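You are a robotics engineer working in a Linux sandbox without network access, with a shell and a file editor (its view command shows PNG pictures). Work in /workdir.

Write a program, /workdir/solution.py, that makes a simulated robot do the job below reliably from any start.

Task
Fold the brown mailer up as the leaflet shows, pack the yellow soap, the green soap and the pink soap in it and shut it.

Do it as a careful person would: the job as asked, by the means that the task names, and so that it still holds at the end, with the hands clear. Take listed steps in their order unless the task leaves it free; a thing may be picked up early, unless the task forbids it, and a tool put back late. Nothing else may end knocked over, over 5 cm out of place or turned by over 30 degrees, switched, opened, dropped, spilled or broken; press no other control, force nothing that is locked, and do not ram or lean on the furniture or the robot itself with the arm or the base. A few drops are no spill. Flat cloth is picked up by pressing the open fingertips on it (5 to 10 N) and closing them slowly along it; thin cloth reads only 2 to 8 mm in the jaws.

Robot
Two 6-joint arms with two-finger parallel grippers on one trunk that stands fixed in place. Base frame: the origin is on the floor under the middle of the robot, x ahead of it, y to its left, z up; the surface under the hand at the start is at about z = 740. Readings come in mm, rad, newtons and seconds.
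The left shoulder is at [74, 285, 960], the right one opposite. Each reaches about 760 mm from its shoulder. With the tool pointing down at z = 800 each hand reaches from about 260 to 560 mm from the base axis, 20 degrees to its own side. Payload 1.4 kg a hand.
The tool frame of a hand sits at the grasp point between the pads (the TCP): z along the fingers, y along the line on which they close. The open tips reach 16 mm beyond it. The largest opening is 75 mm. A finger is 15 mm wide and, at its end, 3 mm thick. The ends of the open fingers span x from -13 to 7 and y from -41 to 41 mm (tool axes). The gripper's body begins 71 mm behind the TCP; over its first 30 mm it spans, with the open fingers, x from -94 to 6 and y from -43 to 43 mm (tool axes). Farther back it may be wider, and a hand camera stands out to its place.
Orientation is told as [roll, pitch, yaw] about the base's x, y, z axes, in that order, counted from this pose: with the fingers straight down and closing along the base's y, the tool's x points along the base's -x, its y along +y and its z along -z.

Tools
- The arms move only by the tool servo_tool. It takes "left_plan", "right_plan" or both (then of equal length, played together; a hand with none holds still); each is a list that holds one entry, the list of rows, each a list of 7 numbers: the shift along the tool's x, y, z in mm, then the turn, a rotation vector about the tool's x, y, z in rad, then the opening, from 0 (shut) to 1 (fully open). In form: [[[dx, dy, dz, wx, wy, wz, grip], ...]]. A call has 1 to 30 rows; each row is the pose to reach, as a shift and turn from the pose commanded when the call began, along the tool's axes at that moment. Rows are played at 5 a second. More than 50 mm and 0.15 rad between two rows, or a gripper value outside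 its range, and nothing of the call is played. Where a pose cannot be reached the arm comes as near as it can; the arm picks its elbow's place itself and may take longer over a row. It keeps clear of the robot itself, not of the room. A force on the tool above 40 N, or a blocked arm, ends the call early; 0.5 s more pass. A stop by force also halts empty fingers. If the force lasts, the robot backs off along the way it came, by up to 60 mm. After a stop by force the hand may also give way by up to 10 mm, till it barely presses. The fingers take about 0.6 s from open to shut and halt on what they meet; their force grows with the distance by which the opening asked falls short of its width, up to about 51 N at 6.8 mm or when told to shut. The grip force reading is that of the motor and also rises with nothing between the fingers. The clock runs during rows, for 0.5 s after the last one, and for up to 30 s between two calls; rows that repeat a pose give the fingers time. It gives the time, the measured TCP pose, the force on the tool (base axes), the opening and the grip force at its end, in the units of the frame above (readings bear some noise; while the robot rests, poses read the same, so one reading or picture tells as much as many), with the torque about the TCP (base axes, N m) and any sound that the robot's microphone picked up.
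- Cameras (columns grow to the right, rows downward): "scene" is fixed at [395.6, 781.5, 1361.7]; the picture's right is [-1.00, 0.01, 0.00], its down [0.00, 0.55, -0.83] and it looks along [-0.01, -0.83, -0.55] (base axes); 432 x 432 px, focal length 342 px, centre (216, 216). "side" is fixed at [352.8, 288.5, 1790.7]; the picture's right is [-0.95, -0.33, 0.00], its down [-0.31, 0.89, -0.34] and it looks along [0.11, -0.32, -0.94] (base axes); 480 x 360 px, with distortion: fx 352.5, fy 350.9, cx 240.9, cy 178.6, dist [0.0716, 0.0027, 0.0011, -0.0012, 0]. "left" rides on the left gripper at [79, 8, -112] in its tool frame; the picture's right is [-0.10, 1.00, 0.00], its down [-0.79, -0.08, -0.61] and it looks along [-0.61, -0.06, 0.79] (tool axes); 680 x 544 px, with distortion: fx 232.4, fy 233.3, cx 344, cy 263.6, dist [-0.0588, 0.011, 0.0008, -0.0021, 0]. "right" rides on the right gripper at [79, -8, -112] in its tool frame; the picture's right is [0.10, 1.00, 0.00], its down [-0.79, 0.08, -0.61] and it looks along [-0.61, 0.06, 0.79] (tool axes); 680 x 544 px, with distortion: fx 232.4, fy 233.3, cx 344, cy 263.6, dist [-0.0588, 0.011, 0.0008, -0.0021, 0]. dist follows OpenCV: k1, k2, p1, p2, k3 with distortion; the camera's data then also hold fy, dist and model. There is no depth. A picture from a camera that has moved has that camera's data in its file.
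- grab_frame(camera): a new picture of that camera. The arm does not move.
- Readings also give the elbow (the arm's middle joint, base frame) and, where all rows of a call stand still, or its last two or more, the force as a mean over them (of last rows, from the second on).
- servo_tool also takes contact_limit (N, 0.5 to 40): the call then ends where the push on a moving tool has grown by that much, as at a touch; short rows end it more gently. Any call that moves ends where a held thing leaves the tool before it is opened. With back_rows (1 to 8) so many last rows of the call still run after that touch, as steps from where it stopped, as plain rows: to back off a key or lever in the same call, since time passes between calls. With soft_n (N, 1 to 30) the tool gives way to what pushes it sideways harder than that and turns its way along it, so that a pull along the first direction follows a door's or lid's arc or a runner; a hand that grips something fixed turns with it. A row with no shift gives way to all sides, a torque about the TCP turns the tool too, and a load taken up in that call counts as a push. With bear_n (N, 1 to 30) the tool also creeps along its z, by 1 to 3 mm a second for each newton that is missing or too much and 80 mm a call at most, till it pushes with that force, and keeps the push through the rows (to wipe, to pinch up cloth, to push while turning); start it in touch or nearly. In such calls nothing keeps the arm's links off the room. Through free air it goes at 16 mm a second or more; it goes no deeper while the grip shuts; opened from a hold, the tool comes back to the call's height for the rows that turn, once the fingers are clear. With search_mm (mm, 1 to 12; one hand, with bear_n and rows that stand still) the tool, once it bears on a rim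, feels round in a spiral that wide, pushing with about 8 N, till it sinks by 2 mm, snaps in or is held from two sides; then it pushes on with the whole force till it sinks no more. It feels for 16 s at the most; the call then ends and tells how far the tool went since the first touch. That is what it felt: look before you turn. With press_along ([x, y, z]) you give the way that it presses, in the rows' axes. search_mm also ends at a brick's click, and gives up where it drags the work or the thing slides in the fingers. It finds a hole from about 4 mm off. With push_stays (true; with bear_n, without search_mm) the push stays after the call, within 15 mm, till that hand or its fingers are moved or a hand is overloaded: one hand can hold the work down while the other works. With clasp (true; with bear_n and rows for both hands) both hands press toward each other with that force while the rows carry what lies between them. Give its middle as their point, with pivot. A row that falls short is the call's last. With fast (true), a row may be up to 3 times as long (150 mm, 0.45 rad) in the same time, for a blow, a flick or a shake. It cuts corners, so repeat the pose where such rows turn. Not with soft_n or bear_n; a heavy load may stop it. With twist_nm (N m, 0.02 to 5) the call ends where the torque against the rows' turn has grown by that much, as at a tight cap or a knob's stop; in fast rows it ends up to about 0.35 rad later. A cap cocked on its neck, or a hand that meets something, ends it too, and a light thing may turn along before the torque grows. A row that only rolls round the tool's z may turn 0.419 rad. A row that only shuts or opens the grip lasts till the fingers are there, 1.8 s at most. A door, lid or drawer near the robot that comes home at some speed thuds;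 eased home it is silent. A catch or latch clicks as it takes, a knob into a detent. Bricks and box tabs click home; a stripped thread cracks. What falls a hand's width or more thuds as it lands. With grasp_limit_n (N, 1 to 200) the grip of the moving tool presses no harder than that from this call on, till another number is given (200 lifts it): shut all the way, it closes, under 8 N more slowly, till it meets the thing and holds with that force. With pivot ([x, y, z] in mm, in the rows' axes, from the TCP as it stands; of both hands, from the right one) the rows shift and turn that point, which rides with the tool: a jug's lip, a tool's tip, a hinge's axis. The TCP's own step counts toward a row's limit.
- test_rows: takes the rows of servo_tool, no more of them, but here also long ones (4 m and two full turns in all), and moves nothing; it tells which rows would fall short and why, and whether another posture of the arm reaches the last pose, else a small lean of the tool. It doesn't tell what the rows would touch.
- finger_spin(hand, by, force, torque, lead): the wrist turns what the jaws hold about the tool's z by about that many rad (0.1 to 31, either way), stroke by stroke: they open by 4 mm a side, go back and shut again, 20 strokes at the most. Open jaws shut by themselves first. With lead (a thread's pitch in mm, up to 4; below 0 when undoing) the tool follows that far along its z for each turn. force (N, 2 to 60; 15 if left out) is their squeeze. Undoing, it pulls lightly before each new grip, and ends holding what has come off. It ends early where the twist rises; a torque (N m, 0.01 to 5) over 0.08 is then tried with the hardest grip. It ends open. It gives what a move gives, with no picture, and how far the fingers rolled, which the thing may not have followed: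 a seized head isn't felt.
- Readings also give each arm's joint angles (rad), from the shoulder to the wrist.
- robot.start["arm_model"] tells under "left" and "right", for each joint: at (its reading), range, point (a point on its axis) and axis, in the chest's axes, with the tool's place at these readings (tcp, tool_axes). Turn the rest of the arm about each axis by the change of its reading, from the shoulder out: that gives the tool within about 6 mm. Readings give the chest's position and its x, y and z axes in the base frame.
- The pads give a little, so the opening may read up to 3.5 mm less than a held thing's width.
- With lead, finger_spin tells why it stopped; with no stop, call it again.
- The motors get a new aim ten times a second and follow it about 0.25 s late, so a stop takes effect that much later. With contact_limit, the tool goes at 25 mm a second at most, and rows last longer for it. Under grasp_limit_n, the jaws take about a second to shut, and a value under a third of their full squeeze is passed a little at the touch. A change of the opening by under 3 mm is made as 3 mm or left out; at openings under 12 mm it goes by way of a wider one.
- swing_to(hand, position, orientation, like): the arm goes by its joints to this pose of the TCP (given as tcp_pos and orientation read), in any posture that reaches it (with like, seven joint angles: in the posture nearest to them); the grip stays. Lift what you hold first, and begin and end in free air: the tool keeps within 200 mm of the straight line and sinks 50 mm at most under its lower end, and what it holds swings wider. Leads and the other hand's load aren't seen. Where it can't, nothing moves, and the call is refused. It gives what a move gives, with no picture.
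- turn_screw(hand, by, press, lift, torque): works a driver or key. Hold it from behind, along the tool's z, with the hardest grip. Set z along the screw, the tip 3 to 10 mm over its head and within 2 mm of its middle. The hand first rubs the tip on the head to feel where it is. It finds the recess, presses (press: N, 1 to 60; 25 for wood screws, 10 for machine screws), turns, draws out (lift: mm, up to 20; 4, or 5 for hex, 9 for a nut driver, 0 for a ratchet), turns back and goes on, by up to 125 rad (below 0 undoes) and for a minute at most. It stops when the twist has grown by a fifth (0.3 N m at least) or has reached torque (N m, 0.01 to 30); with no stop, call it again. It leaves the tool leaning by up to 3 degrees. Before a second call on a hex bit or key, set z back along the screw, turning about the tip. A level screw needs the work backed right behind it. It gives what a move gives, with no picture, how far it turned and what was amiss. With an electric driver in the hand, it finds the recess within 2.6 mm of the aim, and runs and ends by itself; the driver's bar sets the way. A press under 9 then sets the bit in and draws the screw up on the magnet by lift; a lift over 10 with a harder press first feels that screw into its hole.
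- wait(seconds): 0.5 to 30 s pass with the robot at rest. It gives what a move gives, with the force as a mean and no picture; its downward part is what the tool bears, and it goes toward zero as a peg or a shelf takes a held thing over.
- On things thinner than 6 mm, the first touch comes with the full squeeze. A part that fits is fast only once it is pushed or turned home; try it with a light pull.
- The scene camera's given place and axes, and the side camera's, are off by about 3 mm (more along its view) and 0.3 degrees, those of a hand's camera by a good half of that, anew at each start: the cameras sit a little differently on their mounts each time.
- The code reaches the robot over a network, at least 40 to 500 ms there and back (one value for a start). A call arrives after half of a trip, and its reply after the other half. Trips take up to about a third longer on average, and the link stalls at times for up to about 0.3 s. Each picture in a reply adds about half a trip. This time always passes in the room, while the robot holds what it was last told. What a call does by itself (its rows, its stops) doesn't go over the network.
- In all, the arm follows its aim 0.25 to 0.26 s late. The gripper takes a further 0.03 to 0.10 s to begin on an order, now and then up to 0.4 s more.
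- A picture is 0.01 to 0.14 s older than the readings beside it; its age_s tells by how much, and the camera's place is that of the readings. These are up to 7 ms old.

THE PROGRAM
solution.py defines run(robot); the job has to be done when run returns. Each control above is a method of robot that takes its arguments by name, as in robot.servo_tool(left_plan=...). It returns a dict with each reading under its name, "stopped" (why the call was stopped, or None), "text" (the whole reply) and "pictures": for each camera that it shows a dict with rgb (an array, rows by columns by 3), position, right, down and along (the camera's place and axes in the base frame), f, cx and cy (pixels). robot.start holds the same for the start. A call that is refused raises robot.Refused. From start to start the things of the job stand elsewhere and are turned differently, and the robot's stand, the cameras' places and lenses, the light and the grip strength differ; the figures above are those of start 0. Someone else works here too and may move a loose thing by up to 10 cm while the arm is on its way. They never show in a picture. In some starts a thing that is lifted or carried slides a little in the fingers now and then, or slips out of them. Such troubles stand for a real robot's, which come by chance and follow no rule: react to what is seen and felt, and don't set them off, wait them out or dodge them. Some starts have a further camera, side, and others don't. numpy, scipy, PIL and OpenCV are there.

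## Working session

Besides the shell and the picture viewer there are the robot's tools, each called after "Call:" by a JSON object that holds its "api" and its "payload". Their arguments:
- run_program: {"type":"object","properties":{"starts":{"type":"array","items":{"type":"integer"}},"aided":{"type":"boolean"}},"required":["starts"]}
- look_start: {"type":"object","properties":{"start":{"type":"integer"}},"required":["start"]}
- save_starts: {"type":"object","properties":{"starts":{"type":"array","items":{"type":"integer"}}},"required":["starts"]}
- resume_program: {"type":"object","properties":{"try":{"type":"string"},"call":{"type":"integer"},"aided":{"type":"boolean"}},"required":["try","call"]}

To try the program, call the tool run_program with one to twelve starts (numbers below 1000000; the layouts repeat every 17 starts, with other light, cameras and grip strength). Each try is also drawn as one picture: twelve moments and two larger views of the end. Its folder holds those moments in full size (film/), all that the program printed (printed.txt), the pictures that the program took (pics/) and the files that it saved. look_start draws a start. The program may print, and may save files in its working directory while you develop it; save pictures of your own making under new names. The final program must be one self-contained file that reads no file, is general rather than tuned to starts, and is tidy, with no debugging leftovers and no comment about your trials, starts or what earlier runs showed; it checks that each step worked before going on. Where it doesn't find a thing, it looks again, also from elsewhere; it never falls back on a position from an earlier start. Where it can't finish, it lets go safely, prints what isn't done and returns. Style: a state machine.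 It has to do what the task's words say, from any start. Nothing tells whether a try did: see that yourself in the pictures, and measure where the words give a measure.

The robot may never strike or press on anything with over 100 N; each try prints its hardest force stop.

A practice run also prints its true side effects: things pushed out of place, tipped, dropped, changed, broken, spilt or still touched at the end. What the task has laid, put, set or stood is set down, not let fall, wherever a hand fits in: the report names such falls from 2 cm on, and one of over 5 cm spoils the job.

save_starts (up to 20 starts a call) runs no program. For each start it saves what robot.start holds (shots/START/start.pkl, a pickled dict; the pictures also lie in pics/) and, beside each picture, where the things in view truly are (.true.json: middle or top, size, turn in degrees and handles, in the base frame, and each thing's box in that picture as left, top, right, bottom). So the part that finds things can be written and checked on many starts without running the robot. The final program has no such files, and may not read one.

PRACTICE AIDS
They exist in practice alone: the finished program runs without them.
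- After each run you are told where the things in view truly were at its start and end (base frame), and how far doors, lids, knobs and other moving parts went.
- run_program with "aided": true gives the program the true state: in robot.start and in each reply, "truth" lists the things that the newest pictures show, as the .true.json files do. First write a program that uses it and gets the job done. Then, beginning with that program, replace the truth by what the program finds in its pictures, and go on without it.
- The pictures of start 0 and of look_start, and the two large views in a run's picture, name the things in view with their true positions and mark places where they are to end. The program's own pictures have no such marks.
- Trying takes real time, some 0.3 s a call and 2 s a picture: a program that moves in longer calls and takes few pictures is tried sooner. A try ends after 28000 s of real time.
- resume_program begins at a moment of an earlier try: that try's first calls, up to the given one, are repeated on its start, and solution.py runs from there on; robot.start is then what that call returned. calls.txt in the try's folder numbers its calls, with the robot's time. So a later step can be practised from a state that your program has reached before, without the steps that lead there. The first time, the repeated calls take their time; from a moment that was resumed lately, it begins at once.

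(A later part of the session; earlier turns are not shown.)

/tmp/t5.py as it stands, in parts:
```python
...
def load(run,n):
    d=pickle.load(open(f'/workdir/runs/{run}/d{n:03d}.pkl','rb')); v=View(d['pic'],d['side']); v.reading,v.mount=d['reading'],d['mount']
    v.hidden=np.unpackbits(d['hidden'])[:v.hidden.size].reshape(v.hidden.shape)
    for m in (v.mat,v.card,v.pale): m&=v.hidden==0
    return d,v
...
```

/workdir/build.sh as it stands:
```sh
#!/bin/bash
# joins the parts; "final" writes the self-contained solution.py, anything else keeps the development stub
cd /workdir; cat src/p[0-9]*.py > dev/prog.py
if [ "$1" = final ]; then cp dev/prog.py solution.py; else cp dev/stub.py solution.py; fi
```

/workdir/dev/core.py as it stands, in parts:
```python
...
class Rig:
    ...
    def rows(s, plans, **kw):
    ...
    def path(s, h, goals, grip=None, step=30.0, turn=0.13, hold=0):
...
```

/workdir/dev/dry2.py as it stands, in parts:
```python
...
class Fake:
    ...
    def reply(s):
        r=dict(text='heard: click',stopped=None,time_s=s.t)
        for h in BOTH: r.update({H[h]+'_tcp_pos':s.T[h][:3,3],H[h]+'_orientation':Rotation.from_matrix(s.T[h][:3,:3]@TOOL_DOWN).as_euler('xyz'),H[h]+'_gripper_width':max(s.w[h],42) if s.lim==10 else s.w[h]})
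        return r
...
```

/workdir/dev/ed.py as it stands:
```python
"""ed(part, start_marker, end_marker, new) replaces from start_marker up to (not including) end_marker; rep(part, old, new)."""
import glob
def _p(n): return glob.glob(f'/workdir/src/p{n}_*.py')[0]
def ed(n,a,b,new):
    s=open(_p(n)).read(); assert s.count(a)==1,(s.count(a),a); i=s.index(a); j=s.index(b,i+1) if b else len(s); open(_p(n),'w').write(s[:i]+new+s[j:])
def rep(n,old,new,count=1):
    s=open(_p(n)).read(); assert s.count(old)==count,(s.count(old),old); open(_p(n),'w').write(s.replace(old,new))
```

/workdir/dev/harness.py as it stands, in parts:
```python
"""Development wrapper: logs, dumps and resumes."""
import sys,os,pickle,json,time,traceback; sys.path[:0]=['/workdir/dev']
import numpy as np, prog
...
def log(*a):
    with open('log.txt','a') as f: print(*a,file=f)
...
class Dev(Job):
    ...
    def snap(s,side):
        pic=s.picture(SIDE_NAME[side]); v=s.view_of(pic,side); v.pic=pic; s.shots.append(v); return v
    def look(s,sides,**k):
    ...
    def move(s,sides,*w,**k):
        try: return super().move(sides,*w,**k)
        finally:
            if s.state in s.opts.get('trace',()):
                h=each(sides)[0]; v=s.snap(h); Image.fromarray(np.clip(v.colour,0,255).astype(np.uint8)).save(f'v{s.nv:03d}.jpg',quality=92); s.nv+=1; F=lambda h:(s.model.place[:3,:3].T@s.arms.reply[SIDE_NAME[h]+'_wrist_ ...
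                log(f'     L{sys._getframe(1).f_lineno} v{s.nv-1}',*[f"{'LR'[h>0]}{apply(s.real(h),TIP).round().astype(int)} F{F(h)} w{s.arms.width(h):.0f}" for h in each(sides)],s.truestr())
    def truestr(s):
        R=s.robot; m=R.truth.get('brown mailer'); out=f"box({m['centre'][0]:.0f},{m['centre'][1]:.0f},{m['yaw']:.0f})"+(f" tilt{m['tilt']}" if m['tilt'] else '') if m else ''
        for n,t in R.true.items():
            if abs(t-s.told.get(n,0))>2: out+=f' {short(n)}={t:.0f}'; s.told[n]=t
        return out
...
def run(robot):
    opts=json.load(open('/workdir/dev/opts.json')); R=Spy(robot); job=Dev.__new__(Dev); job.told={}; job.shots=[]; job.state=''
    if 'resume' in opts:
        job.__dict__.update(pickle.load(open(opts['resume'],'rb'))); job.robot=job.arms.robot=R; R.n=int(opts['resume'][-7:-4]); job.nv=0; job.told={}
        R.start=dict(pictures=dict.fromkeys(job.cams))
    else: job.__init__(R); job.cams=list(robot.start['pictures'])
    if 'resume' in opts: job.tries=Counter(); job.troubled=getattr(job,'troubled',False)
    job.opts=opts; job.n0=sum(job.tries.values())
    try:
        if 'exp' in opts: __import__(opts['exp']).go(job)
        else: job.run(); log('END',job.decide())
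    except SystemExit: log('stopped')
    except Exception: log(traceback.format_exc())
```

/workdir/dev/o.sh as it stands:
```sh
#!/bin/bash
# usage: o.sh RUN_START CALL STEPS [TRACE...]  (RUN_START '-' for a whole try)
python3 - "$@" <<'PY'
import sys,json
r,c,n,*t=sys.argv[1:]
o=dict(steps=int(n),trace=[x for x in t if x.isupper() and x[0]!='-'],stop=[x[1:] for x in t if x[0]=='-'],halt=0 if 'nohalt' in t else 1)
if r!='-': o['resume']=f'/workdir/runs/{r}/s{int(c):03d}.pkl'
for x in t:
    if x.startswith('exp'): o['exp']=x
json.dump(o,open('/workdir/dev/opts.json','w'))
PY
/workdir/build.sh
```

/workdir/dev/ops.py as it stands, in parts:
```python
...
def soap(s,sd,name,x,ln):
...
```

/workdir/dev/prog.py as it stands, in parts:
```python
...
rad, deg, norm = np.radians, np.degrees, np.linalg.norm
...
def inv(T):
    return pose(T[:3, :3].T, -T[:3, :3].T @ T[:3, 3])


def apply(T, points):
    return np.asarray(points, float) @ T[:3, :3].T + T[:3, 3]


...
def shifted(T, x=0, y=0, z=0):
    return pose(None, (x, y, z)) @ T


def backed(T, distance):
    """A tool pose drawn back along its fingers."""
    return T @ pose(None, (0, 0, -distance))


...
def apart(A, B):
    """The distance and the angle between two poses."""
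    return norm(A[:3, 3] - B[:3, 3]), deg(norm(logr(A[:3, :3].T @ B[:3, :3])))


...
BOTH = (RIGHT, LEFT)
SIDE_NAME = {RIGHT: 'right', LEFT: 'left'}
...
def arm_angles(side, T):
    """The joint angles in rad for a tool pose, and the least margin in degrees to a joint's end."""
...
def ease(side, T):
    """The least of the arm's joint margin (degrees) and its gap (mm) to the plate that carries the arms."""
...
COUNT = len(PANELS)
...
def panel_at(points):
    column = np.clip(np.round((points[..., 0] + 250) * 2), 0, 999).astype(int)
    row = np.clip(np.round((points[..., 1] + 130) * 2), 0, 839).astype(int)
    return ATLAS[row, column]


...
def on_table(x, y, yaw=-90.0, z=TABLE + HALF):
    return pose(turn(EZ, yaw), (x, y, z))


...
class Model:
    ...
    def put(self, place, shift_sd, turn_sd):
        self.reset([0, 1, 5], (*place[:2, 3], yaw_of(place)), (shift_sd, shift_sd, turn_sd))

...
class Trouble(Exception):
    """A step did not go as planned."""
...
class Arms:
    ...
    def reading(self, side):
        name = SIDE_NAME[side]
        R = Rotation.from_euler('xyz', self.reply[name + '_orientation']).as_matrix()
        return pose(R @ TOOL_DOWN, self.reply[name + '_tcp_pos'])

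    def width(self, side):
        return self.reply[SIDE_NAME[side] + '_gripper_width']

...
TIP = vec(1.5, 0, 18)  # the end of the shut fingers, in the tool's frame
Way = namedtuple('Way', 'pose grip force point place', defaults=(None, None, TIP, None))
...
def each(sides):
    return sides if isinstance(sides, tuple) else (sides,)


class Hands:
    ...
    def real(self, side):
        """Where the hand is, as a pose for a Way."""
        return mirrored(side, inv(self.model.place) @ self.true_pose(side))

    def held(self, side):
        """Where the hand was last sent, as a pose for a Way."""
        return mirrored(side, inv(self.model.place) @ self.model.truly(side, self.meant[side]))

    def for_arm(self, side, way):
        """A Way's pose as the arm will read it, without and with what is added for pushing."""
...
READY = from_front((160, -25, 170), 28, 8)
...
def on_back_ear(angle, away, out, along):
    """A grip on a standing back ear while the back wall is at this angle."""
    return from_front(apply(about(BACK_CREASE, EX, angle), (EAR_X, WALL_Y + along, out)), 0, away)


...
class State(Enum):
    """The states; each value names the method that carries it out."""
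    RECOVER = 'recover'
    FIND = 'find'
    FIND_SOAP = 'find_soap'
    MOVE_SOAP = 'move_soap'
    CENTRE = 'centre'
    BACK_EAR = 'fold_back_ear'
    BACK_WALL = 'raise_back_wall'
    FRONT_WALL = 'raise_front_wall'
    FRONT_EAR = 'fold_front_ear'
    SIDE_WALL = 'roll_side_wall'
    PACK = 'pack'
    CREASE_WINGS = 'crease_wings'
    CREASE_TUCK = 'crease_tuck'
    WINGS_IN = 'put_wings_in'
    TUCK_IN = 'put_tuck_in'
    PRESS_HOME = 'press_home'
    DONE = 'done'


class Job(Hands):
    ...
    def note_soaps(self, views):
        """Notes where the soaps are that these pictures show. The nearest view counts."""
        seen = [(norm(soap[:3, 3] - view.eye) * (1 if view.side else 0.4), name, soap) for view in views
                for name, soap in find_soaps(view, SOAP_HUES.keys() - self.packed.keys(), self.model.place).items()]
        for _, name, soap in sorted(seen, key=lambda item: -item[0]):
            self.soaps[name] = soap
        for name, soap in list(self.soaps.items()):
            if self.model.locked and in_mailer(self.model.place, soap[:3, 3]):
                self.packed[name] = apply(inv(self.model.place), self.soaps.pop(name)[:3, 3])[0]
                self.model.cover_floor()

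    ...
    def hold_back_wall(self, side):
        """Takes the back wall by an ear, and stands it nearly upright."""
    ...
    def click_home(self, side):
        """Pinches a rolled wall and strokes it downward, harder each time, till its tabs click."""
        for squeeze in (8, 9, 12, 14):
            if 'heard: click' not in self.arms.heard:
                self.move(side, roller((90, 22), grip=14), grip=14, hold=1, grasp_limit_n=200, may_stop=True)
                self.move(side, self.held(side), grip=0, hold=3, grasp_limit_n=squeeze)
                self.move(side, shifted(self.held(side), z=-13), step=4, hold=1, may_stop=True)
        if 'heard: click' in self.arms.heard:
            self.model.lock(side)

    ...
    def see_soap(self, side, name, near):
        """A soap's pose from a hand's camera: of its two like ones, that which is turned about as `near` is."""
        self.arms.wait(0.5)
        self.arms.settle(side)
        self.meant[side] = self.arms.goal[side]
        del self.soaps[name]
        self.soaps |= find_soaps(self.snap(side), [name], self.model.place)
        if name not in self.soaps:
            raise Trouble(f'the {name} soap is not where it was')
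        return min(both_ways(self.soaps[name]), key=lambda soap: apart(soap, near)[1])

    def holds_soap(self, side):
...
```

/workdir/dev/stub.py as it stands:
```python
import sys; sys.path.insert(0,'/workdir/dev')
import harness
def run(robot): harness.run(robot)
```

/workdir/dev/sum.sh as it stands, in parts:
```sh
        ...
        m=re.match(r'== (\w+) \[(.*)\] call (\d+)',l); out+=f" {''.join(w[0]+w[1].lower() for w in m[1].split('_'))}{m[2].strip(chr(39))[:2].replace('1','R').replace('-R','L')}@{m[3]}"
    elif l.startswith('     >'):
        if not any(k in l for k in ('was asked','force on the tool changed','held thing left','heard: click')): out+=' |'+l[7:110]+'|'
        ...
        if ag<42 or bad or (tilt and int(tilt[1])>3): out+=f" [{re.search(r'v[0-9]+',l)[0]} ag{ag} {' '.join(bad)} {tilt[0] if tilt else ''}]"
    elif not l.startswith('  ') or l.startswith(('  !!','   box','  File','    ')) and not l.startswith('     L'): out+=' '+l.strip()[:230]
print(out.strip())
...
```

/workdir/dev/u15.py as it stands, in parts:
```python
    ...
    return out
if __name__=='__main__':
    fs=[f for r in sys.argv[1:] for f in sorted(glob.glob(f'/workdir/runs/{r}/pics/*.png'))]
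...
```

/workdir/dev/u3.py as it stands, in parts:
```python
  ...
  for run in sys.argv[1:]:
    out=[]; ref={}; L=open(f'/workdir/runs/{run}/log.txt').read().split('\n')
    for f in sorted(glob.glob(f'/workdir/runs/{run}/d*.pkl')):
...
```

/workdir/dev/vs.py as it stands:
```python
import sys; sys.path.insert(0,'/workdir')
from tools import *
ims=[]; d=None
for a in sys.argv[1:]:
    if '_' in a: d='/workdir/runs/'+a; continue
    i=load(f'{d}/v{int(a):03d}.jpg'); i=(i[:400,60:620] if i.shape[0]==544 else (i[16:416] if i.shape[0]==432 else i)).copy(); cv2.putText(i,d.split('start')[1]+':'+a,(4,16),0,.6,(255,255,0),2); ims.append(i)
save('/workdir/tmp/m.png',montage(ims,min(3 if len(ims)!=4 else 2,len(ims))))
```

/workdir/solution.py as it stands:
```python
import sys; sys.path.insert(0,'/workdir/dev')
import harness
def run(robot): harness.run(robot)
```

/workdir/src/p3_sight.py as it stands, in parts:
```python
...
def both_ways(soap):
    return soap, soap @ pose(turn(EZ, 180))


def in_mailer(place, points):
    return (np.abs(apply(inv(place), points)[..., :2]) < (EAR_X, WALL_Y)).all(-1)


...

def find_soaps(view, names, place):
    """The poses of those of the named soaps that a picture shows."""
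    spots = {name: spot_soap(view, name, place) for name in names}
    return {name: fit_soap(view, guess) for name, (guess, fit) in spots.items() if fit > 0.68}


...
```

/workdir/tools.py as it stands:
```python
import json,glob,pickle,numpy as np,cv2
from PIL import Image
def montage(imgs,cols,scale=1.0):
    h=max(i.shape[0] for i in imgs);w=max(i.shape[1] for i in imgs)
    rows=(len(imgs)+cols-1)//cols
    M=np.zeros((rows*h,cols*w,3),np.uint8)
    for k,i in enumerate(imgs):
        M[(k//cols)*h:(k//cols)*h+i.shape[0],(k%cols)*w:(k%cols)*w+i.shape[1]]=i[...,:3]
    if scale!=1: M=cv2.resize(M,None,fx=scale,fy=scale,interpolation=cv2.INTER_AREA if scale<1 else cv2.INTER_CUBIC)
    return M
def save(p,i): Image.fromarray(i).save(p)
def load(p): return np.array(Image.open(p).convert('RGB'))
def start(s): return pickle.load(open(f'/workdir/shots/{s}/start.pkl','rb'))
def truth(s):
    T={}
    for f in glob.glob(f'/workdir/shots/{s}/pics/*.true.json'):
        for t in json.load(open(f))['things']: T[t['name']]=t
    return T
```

View /workdir/tmp/m.png

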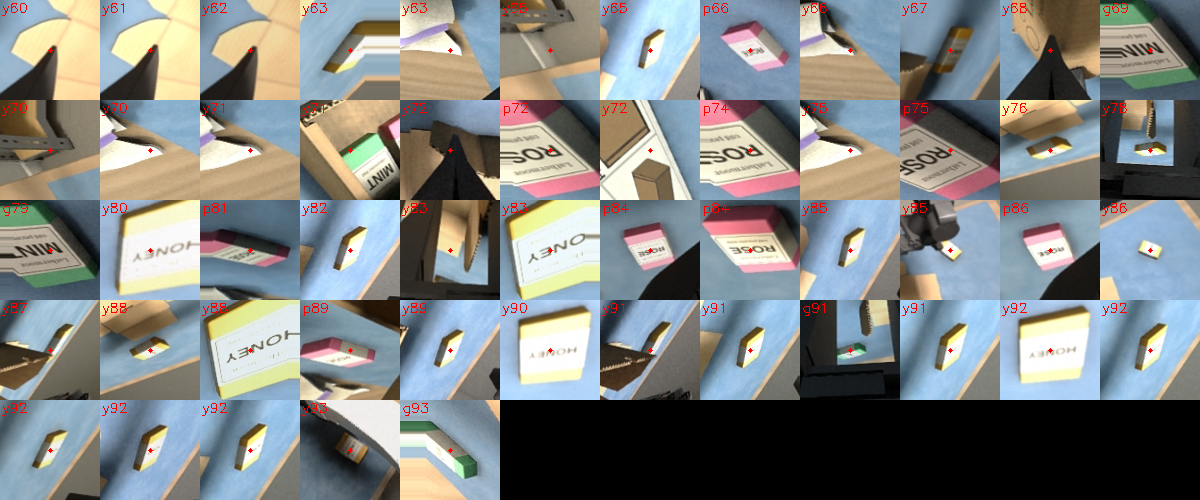

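```bash
cd /workdir; cat > /tmp/e1.py <<'E'
import sys; sys.path.insert(0,'/workdir/dev')
from ed import *
rep(3,"def find_soaps(view, names, place):","def find_soaps(view, names, place, least=0.8):")
rep(3,"if fit > 0.68}","if fit > least}")
rep(6,'''        for _, name, soap in sorted(seen, key=lambda item: -item[0]):
            self.soaps[name] = soap
''','''        for _, name, soap in sorted(seen, key=lambda item: -item[0]):
            if self.model.locked or panel_at(apply(inv(self.model.place), soap[:3, 3])) == 255:
                self.soaps[name] = soap
''')
rep(6,'''        self.soaps |= find_soaps(self.snap(side), [name], self.model.place)
        if name not in self.soaps:
            raise Trouble(f'the {name} soap is not where it was')
        return min(both_ways(self.soaps[name]), key=lambda soap: apart(soap, near)[1])
''','''        seen = find_soaps(self.snap(side), [name], self.model.place, 0.6).get(name)
        if seen is None or apart(seen, near)[0] > 140:
            raise Trouble(f'the {name} soap is not where it was')
        self.soaps[name] = seen
        return min(both_ways(seen), key=lambda soap: apart(soap, near)[1])
''')
E
python3 /tmp/e1.py; python3 - <<'E'
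s=open('/workdir/dev/harness.py').read()
s=s.replace("    job.opts=opts;","""    spot=prog.spot_soap
    def spy(view,name,place):
        g,f=spot(view,name,place); t=R.truth.get(name+' soap'); d=norm(g[:2,3]-t['centre'][:2]) if t else 999; who=sys._getframe(2).f_code.co_name+sys._getframe(3).f_code.co_name
        if (d>60 and f>.75) or (d<60 and f<.85 and ('see_soap' in who or in_mailer(place,g[:3,3]))): log(f'  ~ {name[0]}{f*100:.0f} off{d:.0f}'+('in' if in_mailer(place,g[:3,3]) else ''))
        return g,f
    prog.spot_soap=spy
    job.opts=opts;""")
open('/workdir/dev/harness.py','w').write(s)
s=open('/workdir/dev/sum.sh').read()
s=s.replace("    elif l.startswith('     >'):","    elif l.startswith('  ~'): out+=' '+l.strip()\n    elif l.startswith('     >'):").replace("out+=' '+l.strip()[:230]","out+=' '+l.strip().replace('TROUBLE Trouble','').replace('; the commanded pose is now the measured one','')[:230]")
open('/workdir/dev/sum.sh','w').write(s)
E
grep -A9 "== FRONT_EAR \[-1" runs/113_start16/log.txt | cut -c1-200; grep -h "back=" runs/113_start16/log.txt | head -n 3 | cut -c1-200; python3 dev/vs.py 113_start16 58 60 61 62
```

```text
== FRONT_EAR [-1] call 238 t=363
  fold_front_ear  v56 R[ 82 -50  78] lag1 jump3 ag66 st5 box(411,-28,-89) front=86 iL=-0~4
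  fold_front_ear  v57 L[126 -91  73] lag1 jump2 ag75 st1 box(406,-27,-91) front=90 iL=-0~4
  survey  v58 R[160 -27 172] lag2 jump3 v59 L[160 -29 169] lag1 jump4 ag71/72 st5 box(406,-27,-91) feL=94 beL=90 feR=93 beR=90
== SIDE_WALL [1] call 258 t=397
  hold_back_wall  v60 L[96 65 74] lag3 jump2 ag80 st2 box(406,-27,-91) front=86
  hold_back_wall  v61 L[99 25 29] lag3 jump13 ag57 st8 box(415,-28,-89) tilt9 front=82 back=39~82 beL=79~87
  roll_side_wall  v62 R[255 -18  38] lag2 jump14 ag41 st3 box(415,-28,-89) tilt10 front=82~87 back=39~87 beL=79~87
  roll_side_wall  v63 R[165  -6  89] lag1 jump3 ag41 st3 box(420,-49,-87) tilt12 front=82~87 beL=74~87 oR=0~66 tR=-1~7 iR=-1~6
  !! TROUBLE Trouble('the mailer is not as expected') [1616, 47]
  raise_back_wal  v42 R[94 65 27] lag7 jump7 v43 L[95 64 25] lag3 jump11 ag64/69 st7 box(351,-28,-93) back=38 tL=0~-4
  raise_front_wa  v46 R[ 36 -94  26] lag2 jump8 v47 L[ 54 114  89] lag2 jump2 ag73/79 st10 box(403,-27,-91) back=42
  hold_back_wall  v61 L[99 25 29] lag3 jump13 ag57 st8 box(415,-28,-89) tilt9 front=82 back=39~82 beL=79~87
```

View /workdir/tmp/m.png

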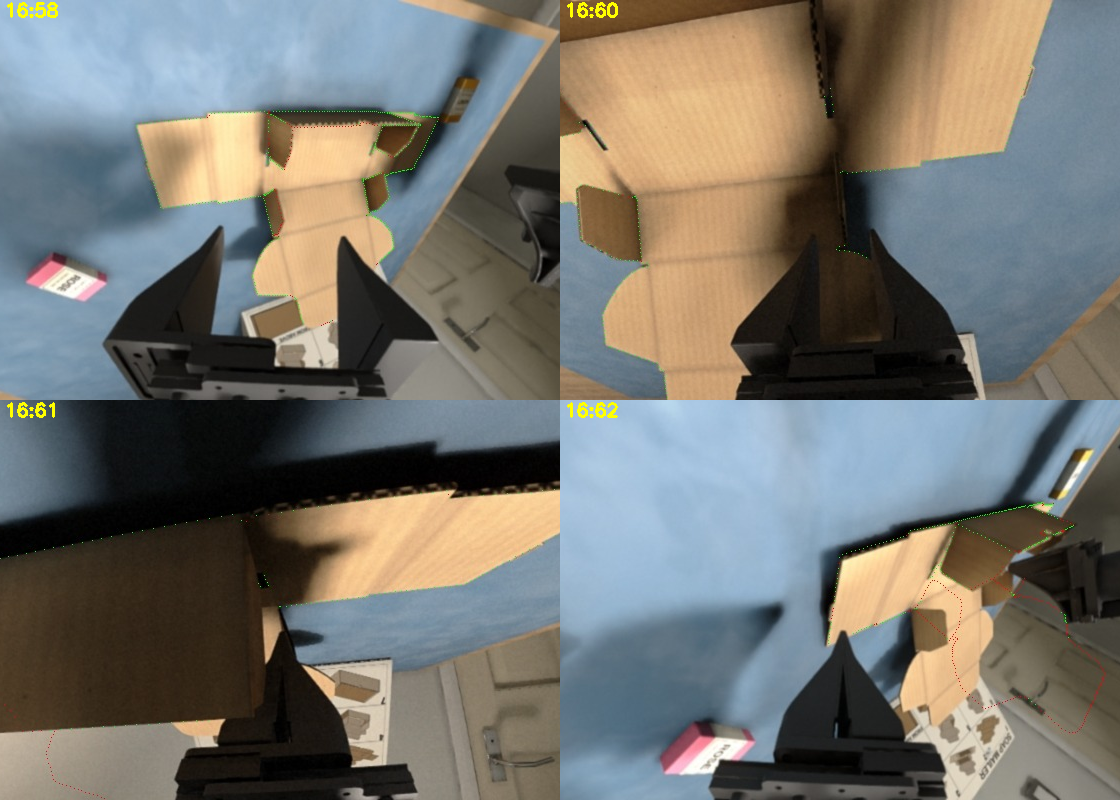

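```bash
cd /workdir; cat > dev/exp4.py <<'E'
from harness import *
def go(s):
    s.state='X'; s.opts['trace']=['X']; j=s.jaws
    def jaws(h,g,**k):
        j(h,g,**k); log('     jaws',[(s.arms.width(x),s.arms.reply[SIDE_NAME[x]+'_grip_force']) for x in each(h)],s.truestr())
    s.jaws=jaws
    s.hold_back_wall(-1)
E
dev/o.sh 113_start16 258 1 exp4
```

```text
(no output)
```

Call:
{"api": "resume_program", "payload": {"try": "113_start16", "call": 258, "aided": true}}

```text
start 16: the program ran to its end; ended at 405 s after 9 calls; force stops 1, the hardest at 48 N; side effects: order box left back ear is still touched; picture: runs/114_start16/film.png
truly, at the start (base frame, mm): brown mailer middle [359.0, -43.0, 741.0], turned -123.0 degrees; yellow soap middle [337.0, 229.0, 748.0], turned -89.0 degrees; brown mailer inside top [362.0, -46.0, 743.0], turned -123.0 degrees; green soap middle [363.0, -437.0, 748.0], turned -65.0 degrees; pink soap middle [514.0, -383.0, 748.0], turned -60.0 degrees; brown mailer front wall middle [290.0, 2.0, 741.0], turned to 0.0 degrees (shut 90.0, open 0.0); brown mailer right lid wing middle [436.0, -226.0, 741.0], turned to 0.0 degrees (shut 90.0, open 0.0); brown mailer right back ear middle [363.0, -186.0, 741.0], turned to 0.0 degrees (shut 90.0, open 0.0); brown mailer right front ear middle [226.0, -97.0, 741.0], turned to -0.0 degrees (shut 90.0, open 0.0); brown mailer left front ear middle [355.0, 100.0, 741.0], turned to -0.0 degrees (shut 90.0, open 0.0); brown mailer right wall top middle [268.0, -181.0, 741.0], turned to -0.0 degrees (shut 90.0, open 0.0); brown mailer right inner wall middle [250.0, -210.0, 741.0], turned to -0.0 degrees (shut 90.0, open 0.0); brown mailer right outer wall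 middle [288.0, -152.0, 741.0], turned to -0.0 degrees (shut 90.0, open 0.0); brown mailer left outer wall middle [430.0, 65.0, 741.0], turned to -0.0 degrees (shut 90.0, open 0.0); brown mailer lid middle [496.0, -134.0, 741.0], turned to -0.0 degrees (shut 90.0, open 0.0); brown mailer back wall middle [428.0, -89.0, 741.0], turned to -0.0 degrees (shut 90.0, open 0.0)
truly, at the end (base frame, mm): brown mailer middle [401.0, -31.0, 741.0], turned -87.0 degrees; yellow soap middle [337.0, 229.0, 748.0], turned -89.0 degrees; brown mailer inside top [405.0, -31.0, 743.0], turned -87.0 degrees; green soap middle [363.0, -437.0, 748.0], turned -65.0 degrees; pink soap middle [514.0, -383.0, 748.0], turned -60.0 degrees; brown mailer left back ear middle [449.0, 67.0, 779.0], turned to 85.9 degrees (shut 90.0, open 0.0); brown mailer left lid wing middle [518.0, 84.0, 830.0], turned to 0.0 degrees (shut 90.0, open 0.0); brown mailer left outer wall middle [395.0, 99.0, 742.0], turned to 0.1 degrees (shut 90.0, open 0.0); brown mailer left front ear middle [366.0, 61.0, 773.0], turned to 93.7 degrees (shut 90.0, open 0.0); brown mailer back wall middle [472.0, -28.0, 766.0], turned to 51.6 degrees (shut 90.0, open 0.0); brown mailer left wall top middle [394.0, 133.0, 742.0], turned to 0.0 degrees (shut 90.0, open 0.0); brown mailer lid middle [523.0, -26.0, 830.0], turned to -0.1 degrees (shut 90.0, open 0.0); brown mailer left inner wall middle [392.0, 167.0, 742.0], turned to -0.0 degrees (shut 90.0, open 0.0); brown mailer front wall middle [348.0, -34.0, 773.0], turned to 86.0 degrees (shut 90.0, open 0.0); brown mailer tuck flap middle [571.0, -24.0, 891.0], turned to -0.0 degrees (shut 90.0, open 0.0); brown mailer right front ear middle [374.0, -126.0, 773.0],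 turned to 92.7 degrees (shut 90.0, open 0.0)
truly, parts that move: brown mailer front wall turns from 90 (shut) to 0 (open) degrees: 0 at the start, 0 to 148 on the way, 86 at the end; brown mailer right lid wing turns from 90 (shut) to 0 (open) degrees: 0 at the start, 0 to 0 on the way, 0 at the end; brown mailer right back ear turns from 90 (shut) to 0 (open) degrees: 0 at the start, 0 to 157.5 on the way, 90.3 at the end; brown mailer right front ear turns from 90 (shut) to 0 (open) degrees: -0 at the start, -31.5 to 159.2 on the way, 92.7 at the end; brown mailer left front ear turns from 90 (shut) to 0 (open) degrees: -0 at the start, -31.5 to 160.5 on the way, 93.7 at the end; brown mailer right wall top turns from 90 (shut) to 0 (open) degrees: -0 at the start, -0 to -0 on the way, -0 at the end; brown mailer right inner wall turns from 90 (shut) to 0 (open) degrees: -0 at the start, -0 to -0 on the way, -0 at the end; brown mailer right outer wall turns from 90 (shut) to 0 (open) degrees: -0 at the start, -0 to 0.8 on the way, 0.1 at the end
```

```bash
cd /workdir; cat runs/114*/log.txt | cut -c1-200; python3 dev/vs.py 114_start16 0 2 3 4; cat dev/vs.py
```

```text
     L1589 v0 L[94 69 76] F[ 2 -5 -1] w34 box(406,-27,-91) beL=90 back=42 feL=94 front=86 feR=93
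  hold_back_wall  v1 L[96 66 74] lag3 jump3 ag81 st2 box(406,-27,-91)
     L1592 v2 L[99 61 33] F[-2  4 -2] w34 box(406,-27,-91)
     jaws [(2.0, 50.2)] box(409,-31,-89) beL=88
     > 266 stopped in row 6 (left hand): the force on the tool passed its limit at 48 N (the readings are from after the stop); the commanded pose is now the measured one
     L1595 v3 L[77 86 80] F[ 3 -3 11] w2 box(401,-31,-87) back=52
Traceback (most recent call last):
  File "/workdir/dev/harness.py", line 92, in run
    if 'exp' in opts: __import__(opts['exp']).go(job)
                      ~~~~~~~~~~~~~~~~~~~~~~~~~~^^^^^
  File "/workdir/dev/exp4.py", line 7, in go
    s.hold_back_wall(-1)
    ~~~~~~~~~~~~~~~~^^^^
  File "/workdir/dev/prog.py", line 1595, in hold_back_wall
    self.move(side, *(shifted(grip(angle), z=-1) for angle in np.linspace(now, 84, 7)), step=14)
    ~~~~~~~~~^^^^^^^^^^^^^^^^^^^^^^^^^^^^^^^^^^^^^^^^^^^^^^^^^^^^^^^^^^^^^^^^^^^^^^^^^^^^^^^^^^^
  File "/workdir/dev/harness.py", line 57, in move
    try: return super().move(sides,*w,**k)
                ~~~~~~~~~~~~^^^^^^^^^^^^^^
  File "/workdir/dev/prog.py", line 1045, in move
    raise Trouble(ended)
prog.Trouble: stopped in row 6 (left hand): the force on the tool passed its limit at 48 N (the readings are from after the stop); the commanded pose is now the measured one

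import sys; sys.path.insert(0,'/workdir')
from tools import *
ims=[]; d=None
for a in sys.argv[1:]:
    if '_' in a: d='/workdir/runs/'+a; continue
    i=load(f'{d}/v{int(a):03d}.jpg'); i=(i[:400,60:620] if i.shape[0]==544 else (i[16:416] if i.shape[0]==432 else i)).copy(); cv2.putText(i,d.split('start')[1]+':'+a,(4,16),0,.6,(255,255,0),2); ims.append(i)
save('/workdir/tmp/m.png',montage(ims,min(3 if len(ims)!=4 else 2,len(ims))))Traceback (most recent call last):
  File "/workdir/dev/vs.py", line 6, in <module>
    i=load(f'{d}/v{int(a):03d}.jpg'); i=(i[:400,60:620] if i.shape[0]==544 else (i[16:416] if i.shape[0]==432 else i)).copy(); cv2.putText(i,d.split('start')[1]+':'+a,(4,16),0,.6,(255,255,0),2); ims.append(i)
  File "/workdir/tools.py", line 12, in load
    def load(p): return np.array(Image.open(p).convert('RGB'))
                                 ~~~~~~~~~~^^^
    fp = builtins.open(filename, "rb")
FileNotFoundError: [Errno 2] No such file or directory: '/workdir/runs/114_start16/v004.jpg'
```

View /workdir/tmp/m.png

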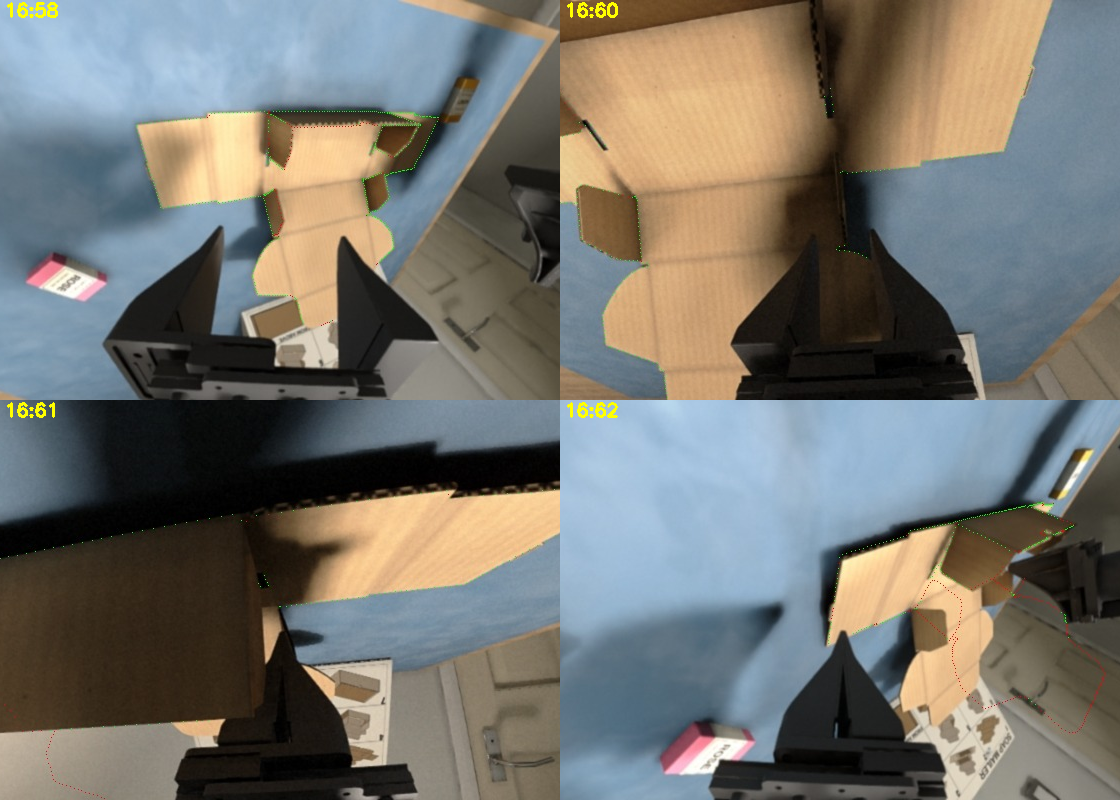

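```bash
cd /workdir; cat > dev/exp4.py <<'E'
from harness import *
def go(s):
    self=s; side=-1; a=s.arms
    def grip(angle): return on_back_ear(angle, angle - 42, 17, 36)
    def rep(t):
        q=lambda T: deg(arm_angles(side,T)[0]); r=a.reading(side)
        log(t,'err',apply(s.real(side),TIP)-apply(s.held(side),TIP),'lag',(q(a.sent[side])-q(r)).round(2)*10,'pred',deg(a.lag[side])*10,'q',q(r).round(),'F',a.reply['left_wrist_force'],s.truestr())
    rep('start')
    now = self.model.angle('back')
    self.move(side, backed(on_back_ear(now, 15, 17, 36), 60), backed(on_back_ear(now, 6, 17, 36), 36), grip=34); rep('near')
    self.look(side); rep('looked')
    now = self.model.angle('back')
    self.move(side, grip(now), step=15); rep('at')
    self.jaws(side, 0); rep('shut')
    for angle in np.linspace(now, 84, 7): self.move(side, shifted(grip(angle), z=-1), step=14,may_stop=True); rep(round(angle))
E
dev/o.sh 113_start16 258 1 exp4
```

```text
(no output)
```

Call:
{"api": "resume_program", "payload": {"try": "113_start16", "call": 258, "aided": true}}

```text
start 16: the program ran to its end; ended at 410 s after 12 calls; force stops 1, the hardest at 44 N; side effects: order box left back ear is still touched; picture: runs/115_start16/film.png
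truly, at the start (base frame, mm): brown mailer middle [359.0, -43.0, 741.0], turned -123.0 degrees; yellow soap middle [337.0, 229.0, 748.0], turned -89.0 degrees; brown mailer inside top [362.0, -46.0, 743.0], turned -123.0 degrees; green soap middle [363.0, -437.0, 748.0], turned -65.0 degrees; pink soap middle [514.0, -383.0, 748.0], turned -60.0 degrees; brown mailer front wall middle [290.0, 2.0, 741.0], turned to 0.0 degrees (shut 90.0, open 0.0); brown mailer right lid wing middle [436.0, -226.0, 741.0], turned to 0.0 degrees (shut 90.0, open 0.0); brown mailer right back ear middle [363.0, -186.0, 741.0], turned to 0.0 degrees (shut 90.0, open 0.0); brown mailer right front ear middle [226.0, -97.0, 741.0], turned to -0.0 degrees (shut 90.0, open 0.0); brown mailer left front ear middle [355.0, 100.0, 741.0], turned to -0.0 degrees (shut 90.0, open 0.0); brown mailer right wall top middle [268.0, -181.0, 741.0], turned to -0.0 degrees (shut 90.0, open 0.0); brown mailer right inner wall middle [250.0, -210.0, 741.0], turned to -0.0 degrees (shut 90.0, open 0.0); brown mailer right outer wall middle [288.0, -152.0, 741.0], turned to -0.0 degrees (shut 90.0, open 0.0); brown mailer left outer wall middle [430.0, 65.0, 741.0], turned to -0.0 degrees (shut 90.0, open 0.0); brown mailer lid middle [496.0, -134.0, 741.0], turned to -0.0 degrees (shut 90.0, open 0.0); brown mailer back wall middle [428.0, -89.0, 741.0], turned to -0.0 degrees (shut 90.0, open 0.0)
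truly, at the end (base frame, mm): brown mailer middle [373.0, -23.0, 742.0], turned -91.0 degrees; yellow soap middle [337.0, 229.0, 748.0], turned -89.0 degrees; brown mailer inside top [377.0, -23.0, 743.0], turned -91.0 degrees; green soap middle [363.0, -437.0, 748.0], turned -65.0 degrees; pink soap middle [514.0, -383.0, 748.0], turned -60.0 degrees; brown mailer left back ear middle [430.0, 70.0, 779.0], turned to 90.6 degrees (shut 90.0, open 0.0); brown mailer left lid wing middle [503.0, 84.0, 826.0], turned to 0.0 degrees (shut 90.0, open 0.0); brown mailer left outer wall middle [377.0, 107.0, 742.0], turned to 0.8 degrees (shut 90.0, open 0.0); brown mailer left front ear middle [345.0, 71.0, 773.0], turned to 93.7 degrees (shut 90.0, open 0.0); brown mailer back wall middle [446.0, -25.0, 765.0], turned to 48.4 degrees (shut 90.0, open 0.0); brown mailer left wall top middle [377.0, 142.0, 742.0], turned to 0.0 degrees (shut 90.0, open 0.0); brown mailer lid middle [500.0, -26.0, 826.0], turned to -0.1 degrees (shut 90.0, open 0.0); brown mailer left inner wall middle [378.0, 175.0, 743.0], turned to -0.0 degrees (shut 90.0, open 0.0); brown mailer front wall middle [320.0, -22.0, 773.0], turned to 86.0 degrees (shut 90.0, open 0.0); brown mailer right lid wing middle [497.0, -136.0, 826.0], turned to 0.0 degrees (shut 90.0, open 0.0); brown mailer tuck flap middle [552.0, -28.0, 884.0], turned to -0.0 degrees (shut 90.0, open 0.0)
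truly, parts that move: brown mailer front wall turns from 90 (shut) to 0 (open) degrees: 0 at the start, 0 to 86.2 on the way, 86 at the end; brown mailer right lid wing turns from 90 (shut) to 0 (open) degrees: 0 at the start, 0 to 0 on the way, 0 at the end; brown mailer right back ear turns from 90 (shut) to 0 (open) degrees: 0 at the start, 0 to 90.3 on the way, 90.3 at the end; brown mailer right front ear turns from 90 (shut) to 0 (open) degrees: -0 at the start, -0 to 92.7 on the way, 92.7 at the end; brown mailer left front ear turns from 90 (shut) to 0 (open) degrees: -0 at the start, -0 to 93.8 on the way, 93.7 at the end; brown mailer right wall top turns from 90 (shut) to 0 (open) degrees: -0 at the start, -0 to -0 on the way, -0 at the end; brown mailer right inner wall turns from 90 (shut) to 0 (open) degrees: -0 at the start, -0 to -0 on the way, -0 at the end; brown mailer right outer wall turns from 90 (shut) to 0 (open) degrees: -0 at the start, -0 to 0.1 on the way, 0.1 at the end
```

```bash
cd /workdir; cat runs/115*/log.txt | cut -c1-230
```

```text
start err [0. 0. 0.] lag [-0.4 -3.3  2.7 -6.8 -6.3 -2.4] pred [-0.4 -3.3  2.7 -6.8 -6.3 -2.4] q [ 12.  19. 100.  50.  63.  16.] F [3.7, -0.4, 1.0] 
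near err [-2.2  7.6  3.2] lag [-0.3  5.5 -0.1 19.5 -8.5 -5.6] pred [-0.8  2.  -1.8  6.2 -5.5 -6. ] q [27. 62. 43. 72. 91. 25.] F [-5.5, 2.1, 0.7] box(406,-27,-91) beL=90 back=42 feL=94 front=86 feR=93
  go  v0 L[96 65 74] lag3 jump3 ag81 st2 box(406,-27,-91)
looked err [0. 0. 0.] lag [ 0.8  2.7  1.5  2.1 -4.9 -3.6] pred [ 0.8  2.7  1.5  2.1 -4.9 -3.6] q [27. 63. 43. 73. 91. 25.] F [-0.7, 0.0, 0.6] box(406,-27,-91)
at err [ 2.  -2.7 -0.6] lag [ -1.1  18.7 -37.5  21.4  -7.7  -3.2] pred [-0.8  2.  -1.8  6.2 -5.5 -6. ] q [26. 75. 27. 81. 89. 24.] F [-4.3, 1.6, 0.2] box(406,-27,-91)
shut err [-2.4  5.   8.4] lag [  1.5  32.3 -41.9  35.6   1.4  -2.8] pred [-0.8  2.  -1.8  6.2 -5.5 -6. ] q [26. 74. 28. 80. 88. 24.] F [5.6, -1.7, 12.4] box(408,-30,-89) beL=87
42 err [-1.4  3.9  6.6] lag [  1.9  28.6 -43.6  23.1   1.8  -0.5] pred [-0.7 -2.   1.8 -6.2 -4.7 -4.3] q [26. 76. 23. 83. 88. 24.] F [3.8, -1.1, 9.5] box(408,-30,-89)
49 err [-14.6  25.4  29.6] lag [ 3.7 29.6  7.5 30.2 18.3  3.7] pred [ 0.8 -2.   1.8 -6.2  5.5  6. ] q [27. 58. 54. 59. 90. 25.] F [4.4, 1.7, 36.3] box(399,-31,-87) beL=85 back=45
     > 266 stopped in row 1 (left hand): the force on the tool passed its limit at 44 N (the readings are from after the stop); the commanded pose is now the measured one
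56 err [0. 0. 0.] lag [0. 0. 0. 0. 0. 0.] pred [ 0.8 -2.   1.8 -6.2  5.5  6. ] q [27. 56. 55. 55. 91. 26.] F [-5.7, 3.3, -0.1] box(392,-28,-88) tilt9 beL=87 back=41
63 err [-1.7 -1.7  8.9] lag [  2.6   8.    6.8 -21.9  16.7   2.9] pred [ 0.8 -2.   1.8 -6.2  5.5  6. ] q [30. 44. 84. 37. 98. 27.] F [-0.9, 2.7, 12.0] box(376,-24,-90) tilt2
70 err [ 1.8 -8.5  6.8] lag [  1.1   8.    9.  -43.4  15.1   4.2] pred [ 0.8 -2.   1.8 -6.2  5.5  6. ] q [ 32.  39.  95.  27. 102.  27.] F [0.2, 0.1, 13.3] box(374,-23,-91) beL=90 back=45
77 err [ 1.2 -3.   7.5] lag [  1.4  10.1   6.2 -30.3   8.9   1.1] pred [ 0.8 -2.   1.8 -6.2  5.5  2.5] q [ 34.  35. 105.  14. 107.  27.] F [-0.6, 0.7, 13.3] box(374,-23,-91)
84 err [ 0.9  0.7 10.3] lag [  1.4  13.    7.2 -27.1   3.9  -4.3] pred [ 0.8 -2.   1.8 -6.2  5.5 -6. ] q [ 36.  32. 114.   1. 112.  27.] F [-1.4, 1.3, 12.3] box(373,-23,-91) back=48
```

```bash
cd /workdir; cat > dev/dry3.py <<'E'
"""kinematic margins of each state: least elbow angle, least ease, for several homes and arm errors"""
import sys,pickle,glob,re,itertools; sys.path.insert(0,'/workdir/dev')
from harness import *
run='113_start15'
states=[(m[1],eval(m[2]),int(m[3])) for m in re.finditer(r'== (\w+) (\[.*\]) call (\d+)',open(f'/workdir/runs/{run}/log.txt').read())]
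class Dry(Job):
    def look(s,*a,**k): return []
    def snap(s,*a): return None
    def note_soaps(s,v): pass
    def see_soap(s,side,name,near): return near
    def holds_soap(s,side): return True
def dry(name,subject,call,x,y,dq4):
    j=Dry.__new__(Dry); j.__dict__.update(pickle.load(open(f'/workdir/runs/{run}/s{call:03d}.pkl','rb'))); a=j.arms; rec=[]; j.load={}
    m=j.model; m.state[6+COUNT:]=0
    for h in BOTH:
        i=m.STEADY[h]; m.state[i[3]]=dq4; m.state[i[6:]]=m.first_spread[i[6:],i[3]]/m.first_spread[i[3],i[3]]*dq4
    j.home=on_table(x,y); m.put(j.home if name not in('BACK_EAR','BACK_WALL') else on_table(350,y),1,1)
    now={h:j.for_arm(h,Way(READY))[0] for h in BOTH}; a.goal=dict(now); a.sent=dict(now); j.meant=dict(now)
    a.reading=lambda h: now[h]; a.wait=lambda t:None; a.heard='heard: click'
    def play(rows,**k):
        f=sys._getframe(3)
        for h,p in rows.items():
            for T,g in p: rec.append((deg(arm_angles(h,T)[0][2]),ease(h,T),f.f_lineno,h))
            now[h]=a.sent[h]=p[-1][0]; a.grip[h]=p[-1][1]
        return 30,None
    a.play=play
    getattr(j,State[name].value)(*subject); return rec
if __name__=='__main__':
  xs=[int(a) for a in sys.argv[1].split(',')]; Y=int(sys.argv[2]); only=sys.argv[3:]
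  for name,subject,call in states:
    if name in('FIND','CENTRE','MOVE_SOAP') or (only and name not in only): continue
    out=f'{name:13}{str(subject)[:6]:7}'
    for x in xs:
        rec=[(*r,y,e) for y in (-Y,Y) for e in (-6,6) for r in dry(name,subject,call,x,y,e)]
        a=min(rec); b=min(rec,key=lambda r:r[1]); t=lambda r:f"L{r[2]}{'LR'[r[3]>0]}y{'-+'[r[4]>0]}e{'-+'[r[5]>0]}"
        out+=f' | q3 {a[0]:3.0f} {t(a)} ease {b[1]:3.0f} {t(b)}'
    print(out)
E
./build.sh; python3 dev/dry3.py 405,385,370 25
```

```text
BACK_EAR     [1]     | q3  50 L1501Ly-e- ease  14 L1501Ly-e- | q3  50 L1501Ly-e- ease  14 L1501Ly-e- | q3  50 L1501Ly-e- ease  14 L1501Ly-e-
BACK_EAR     [-1]    | q3  50 L1501Ry+e- ease  14 L1501Ry+e- | q3  50 L1501Ry+e- ease  14 L1501Ry+e- | q3  50 L1501Ry+e- ease  14 L1501Ry+e-
BACK_WALL    []      | q3  35 L1055Ry+e- ease   2 L1055Ry+e- | q3  47 L1511Ry+e- ease   9 L1511Ry+e- | q3  47 L1511Ry+e- ease   9 L1511Ry+e-
FRONT_WALL   []      | q3  36 L1547Ly-e- ease  20 L1547Ly-e- | q3  52 L1547Ly-e- ease  17 L1445Ry-e+ | q3  60 L1547Ly-e- ease   8 L1445Ry-e+
FRONT_EAR    [1]     | q3  70 L1577Ry+e- ease  18 L1577Ry+e- | q3  77 L1577Ry+e- ease  21 L1577Ry+e- | q3  82 L1577Ry+e- ease  18 L1574Ry+e+
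FRONT_EAR    [-1]    | q3  70 L1577Ly-e- ease  18 L1577Ly-e- | q3  78 L1577Ly-e- ease  21 L1577Ly-e- | q3  83 L1577Ly-e- ease  17 L1574Ly-e+
SIDE_WALL    [1]     | q3  41 L1592Ly-e- ease  12 L1589Ly-e- | q3  54 L1592Ly-e- ease  11 L1634Ly-e+ | q3  62 L1592Ly-e- ease  -4 L1634Ly-e+
SIDE_WALL    [-1]    | q3 100 L1610Ly+e- ease  32 L1616Ly-e+ | q3 106 L1610Ly+e- ease  26 L1634Ly-e+ | q3 110 L1610Ly+e- ease  12 L1634Ly-e+
PACK         ['yell  | q3  84 L1760Ly-e- ease  32 L1760Ly+e+ | q3  89 L1768Ly-e- ease  29 L1760Ly+e+ | q3  92 L1768Ly-e- ease  25 L1760Ly-e+
PACK         ['gree  | q3  84 L1760Ry+e- ease  34 L1768Ry+e- | q3  89 L1768Ry+e- ease  31 L1760Ry-e+ | q3  92 L1768Ry+e- ease  25 L1760Ry-e+
PACK         ['pink  | q3  67 L1687Ry+e- ease  31 L1760Ry-e+ | q3  67 L1687Ry+e- ease  27 L1760Ry-e+ | q3  67 L1687Ry+e- ease  24 L1760Ry-e+
CREASE_WINGS []      | q3  81 L1779Ry-e- ease  15 L1779Ry-e- | q3  88 L1779Ry-e- ease  17 L1779Ry-e- | q3  93 L1776Ly-e- ease  18 L1779Ry-e-
CREASE_TUCK  []      | q3  47 L1796Ry+e- ease   2 L1801Ry+e+ | q3  52 L1796Ry+e- ease   2 L1796Ry-e- | q3  60 L1796Ry+e- ease   2 L1801Ry-e-
WINGS_IN     []      | q3  72 L1828Ry+e- ease  27 L1827Ry-e+ | q3  78 L1828Ry+e- ease  23 L1827Ry-e+ | q3  82 L1834Ry+e- ease  20 L1827Ry-e+
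TUCK_IN      []      | q3  48 L1851Ly-e- ease   8 L1874Ly+e- | q3  60 L1851Ly-e- ease  12 L1874Ly+e- | q3  67 L1851Ly-e- ease  14 L1874Ly+e-
PRESS_HOME   []      | q3  67 L1501Ry+e- ease  23 L1501Ry+e- | q3  72 L1501Ry+e- ease  25 L1501Ry+e- | q3  76 L1501Ry+e- ease  27 L1501Ry+e-
```

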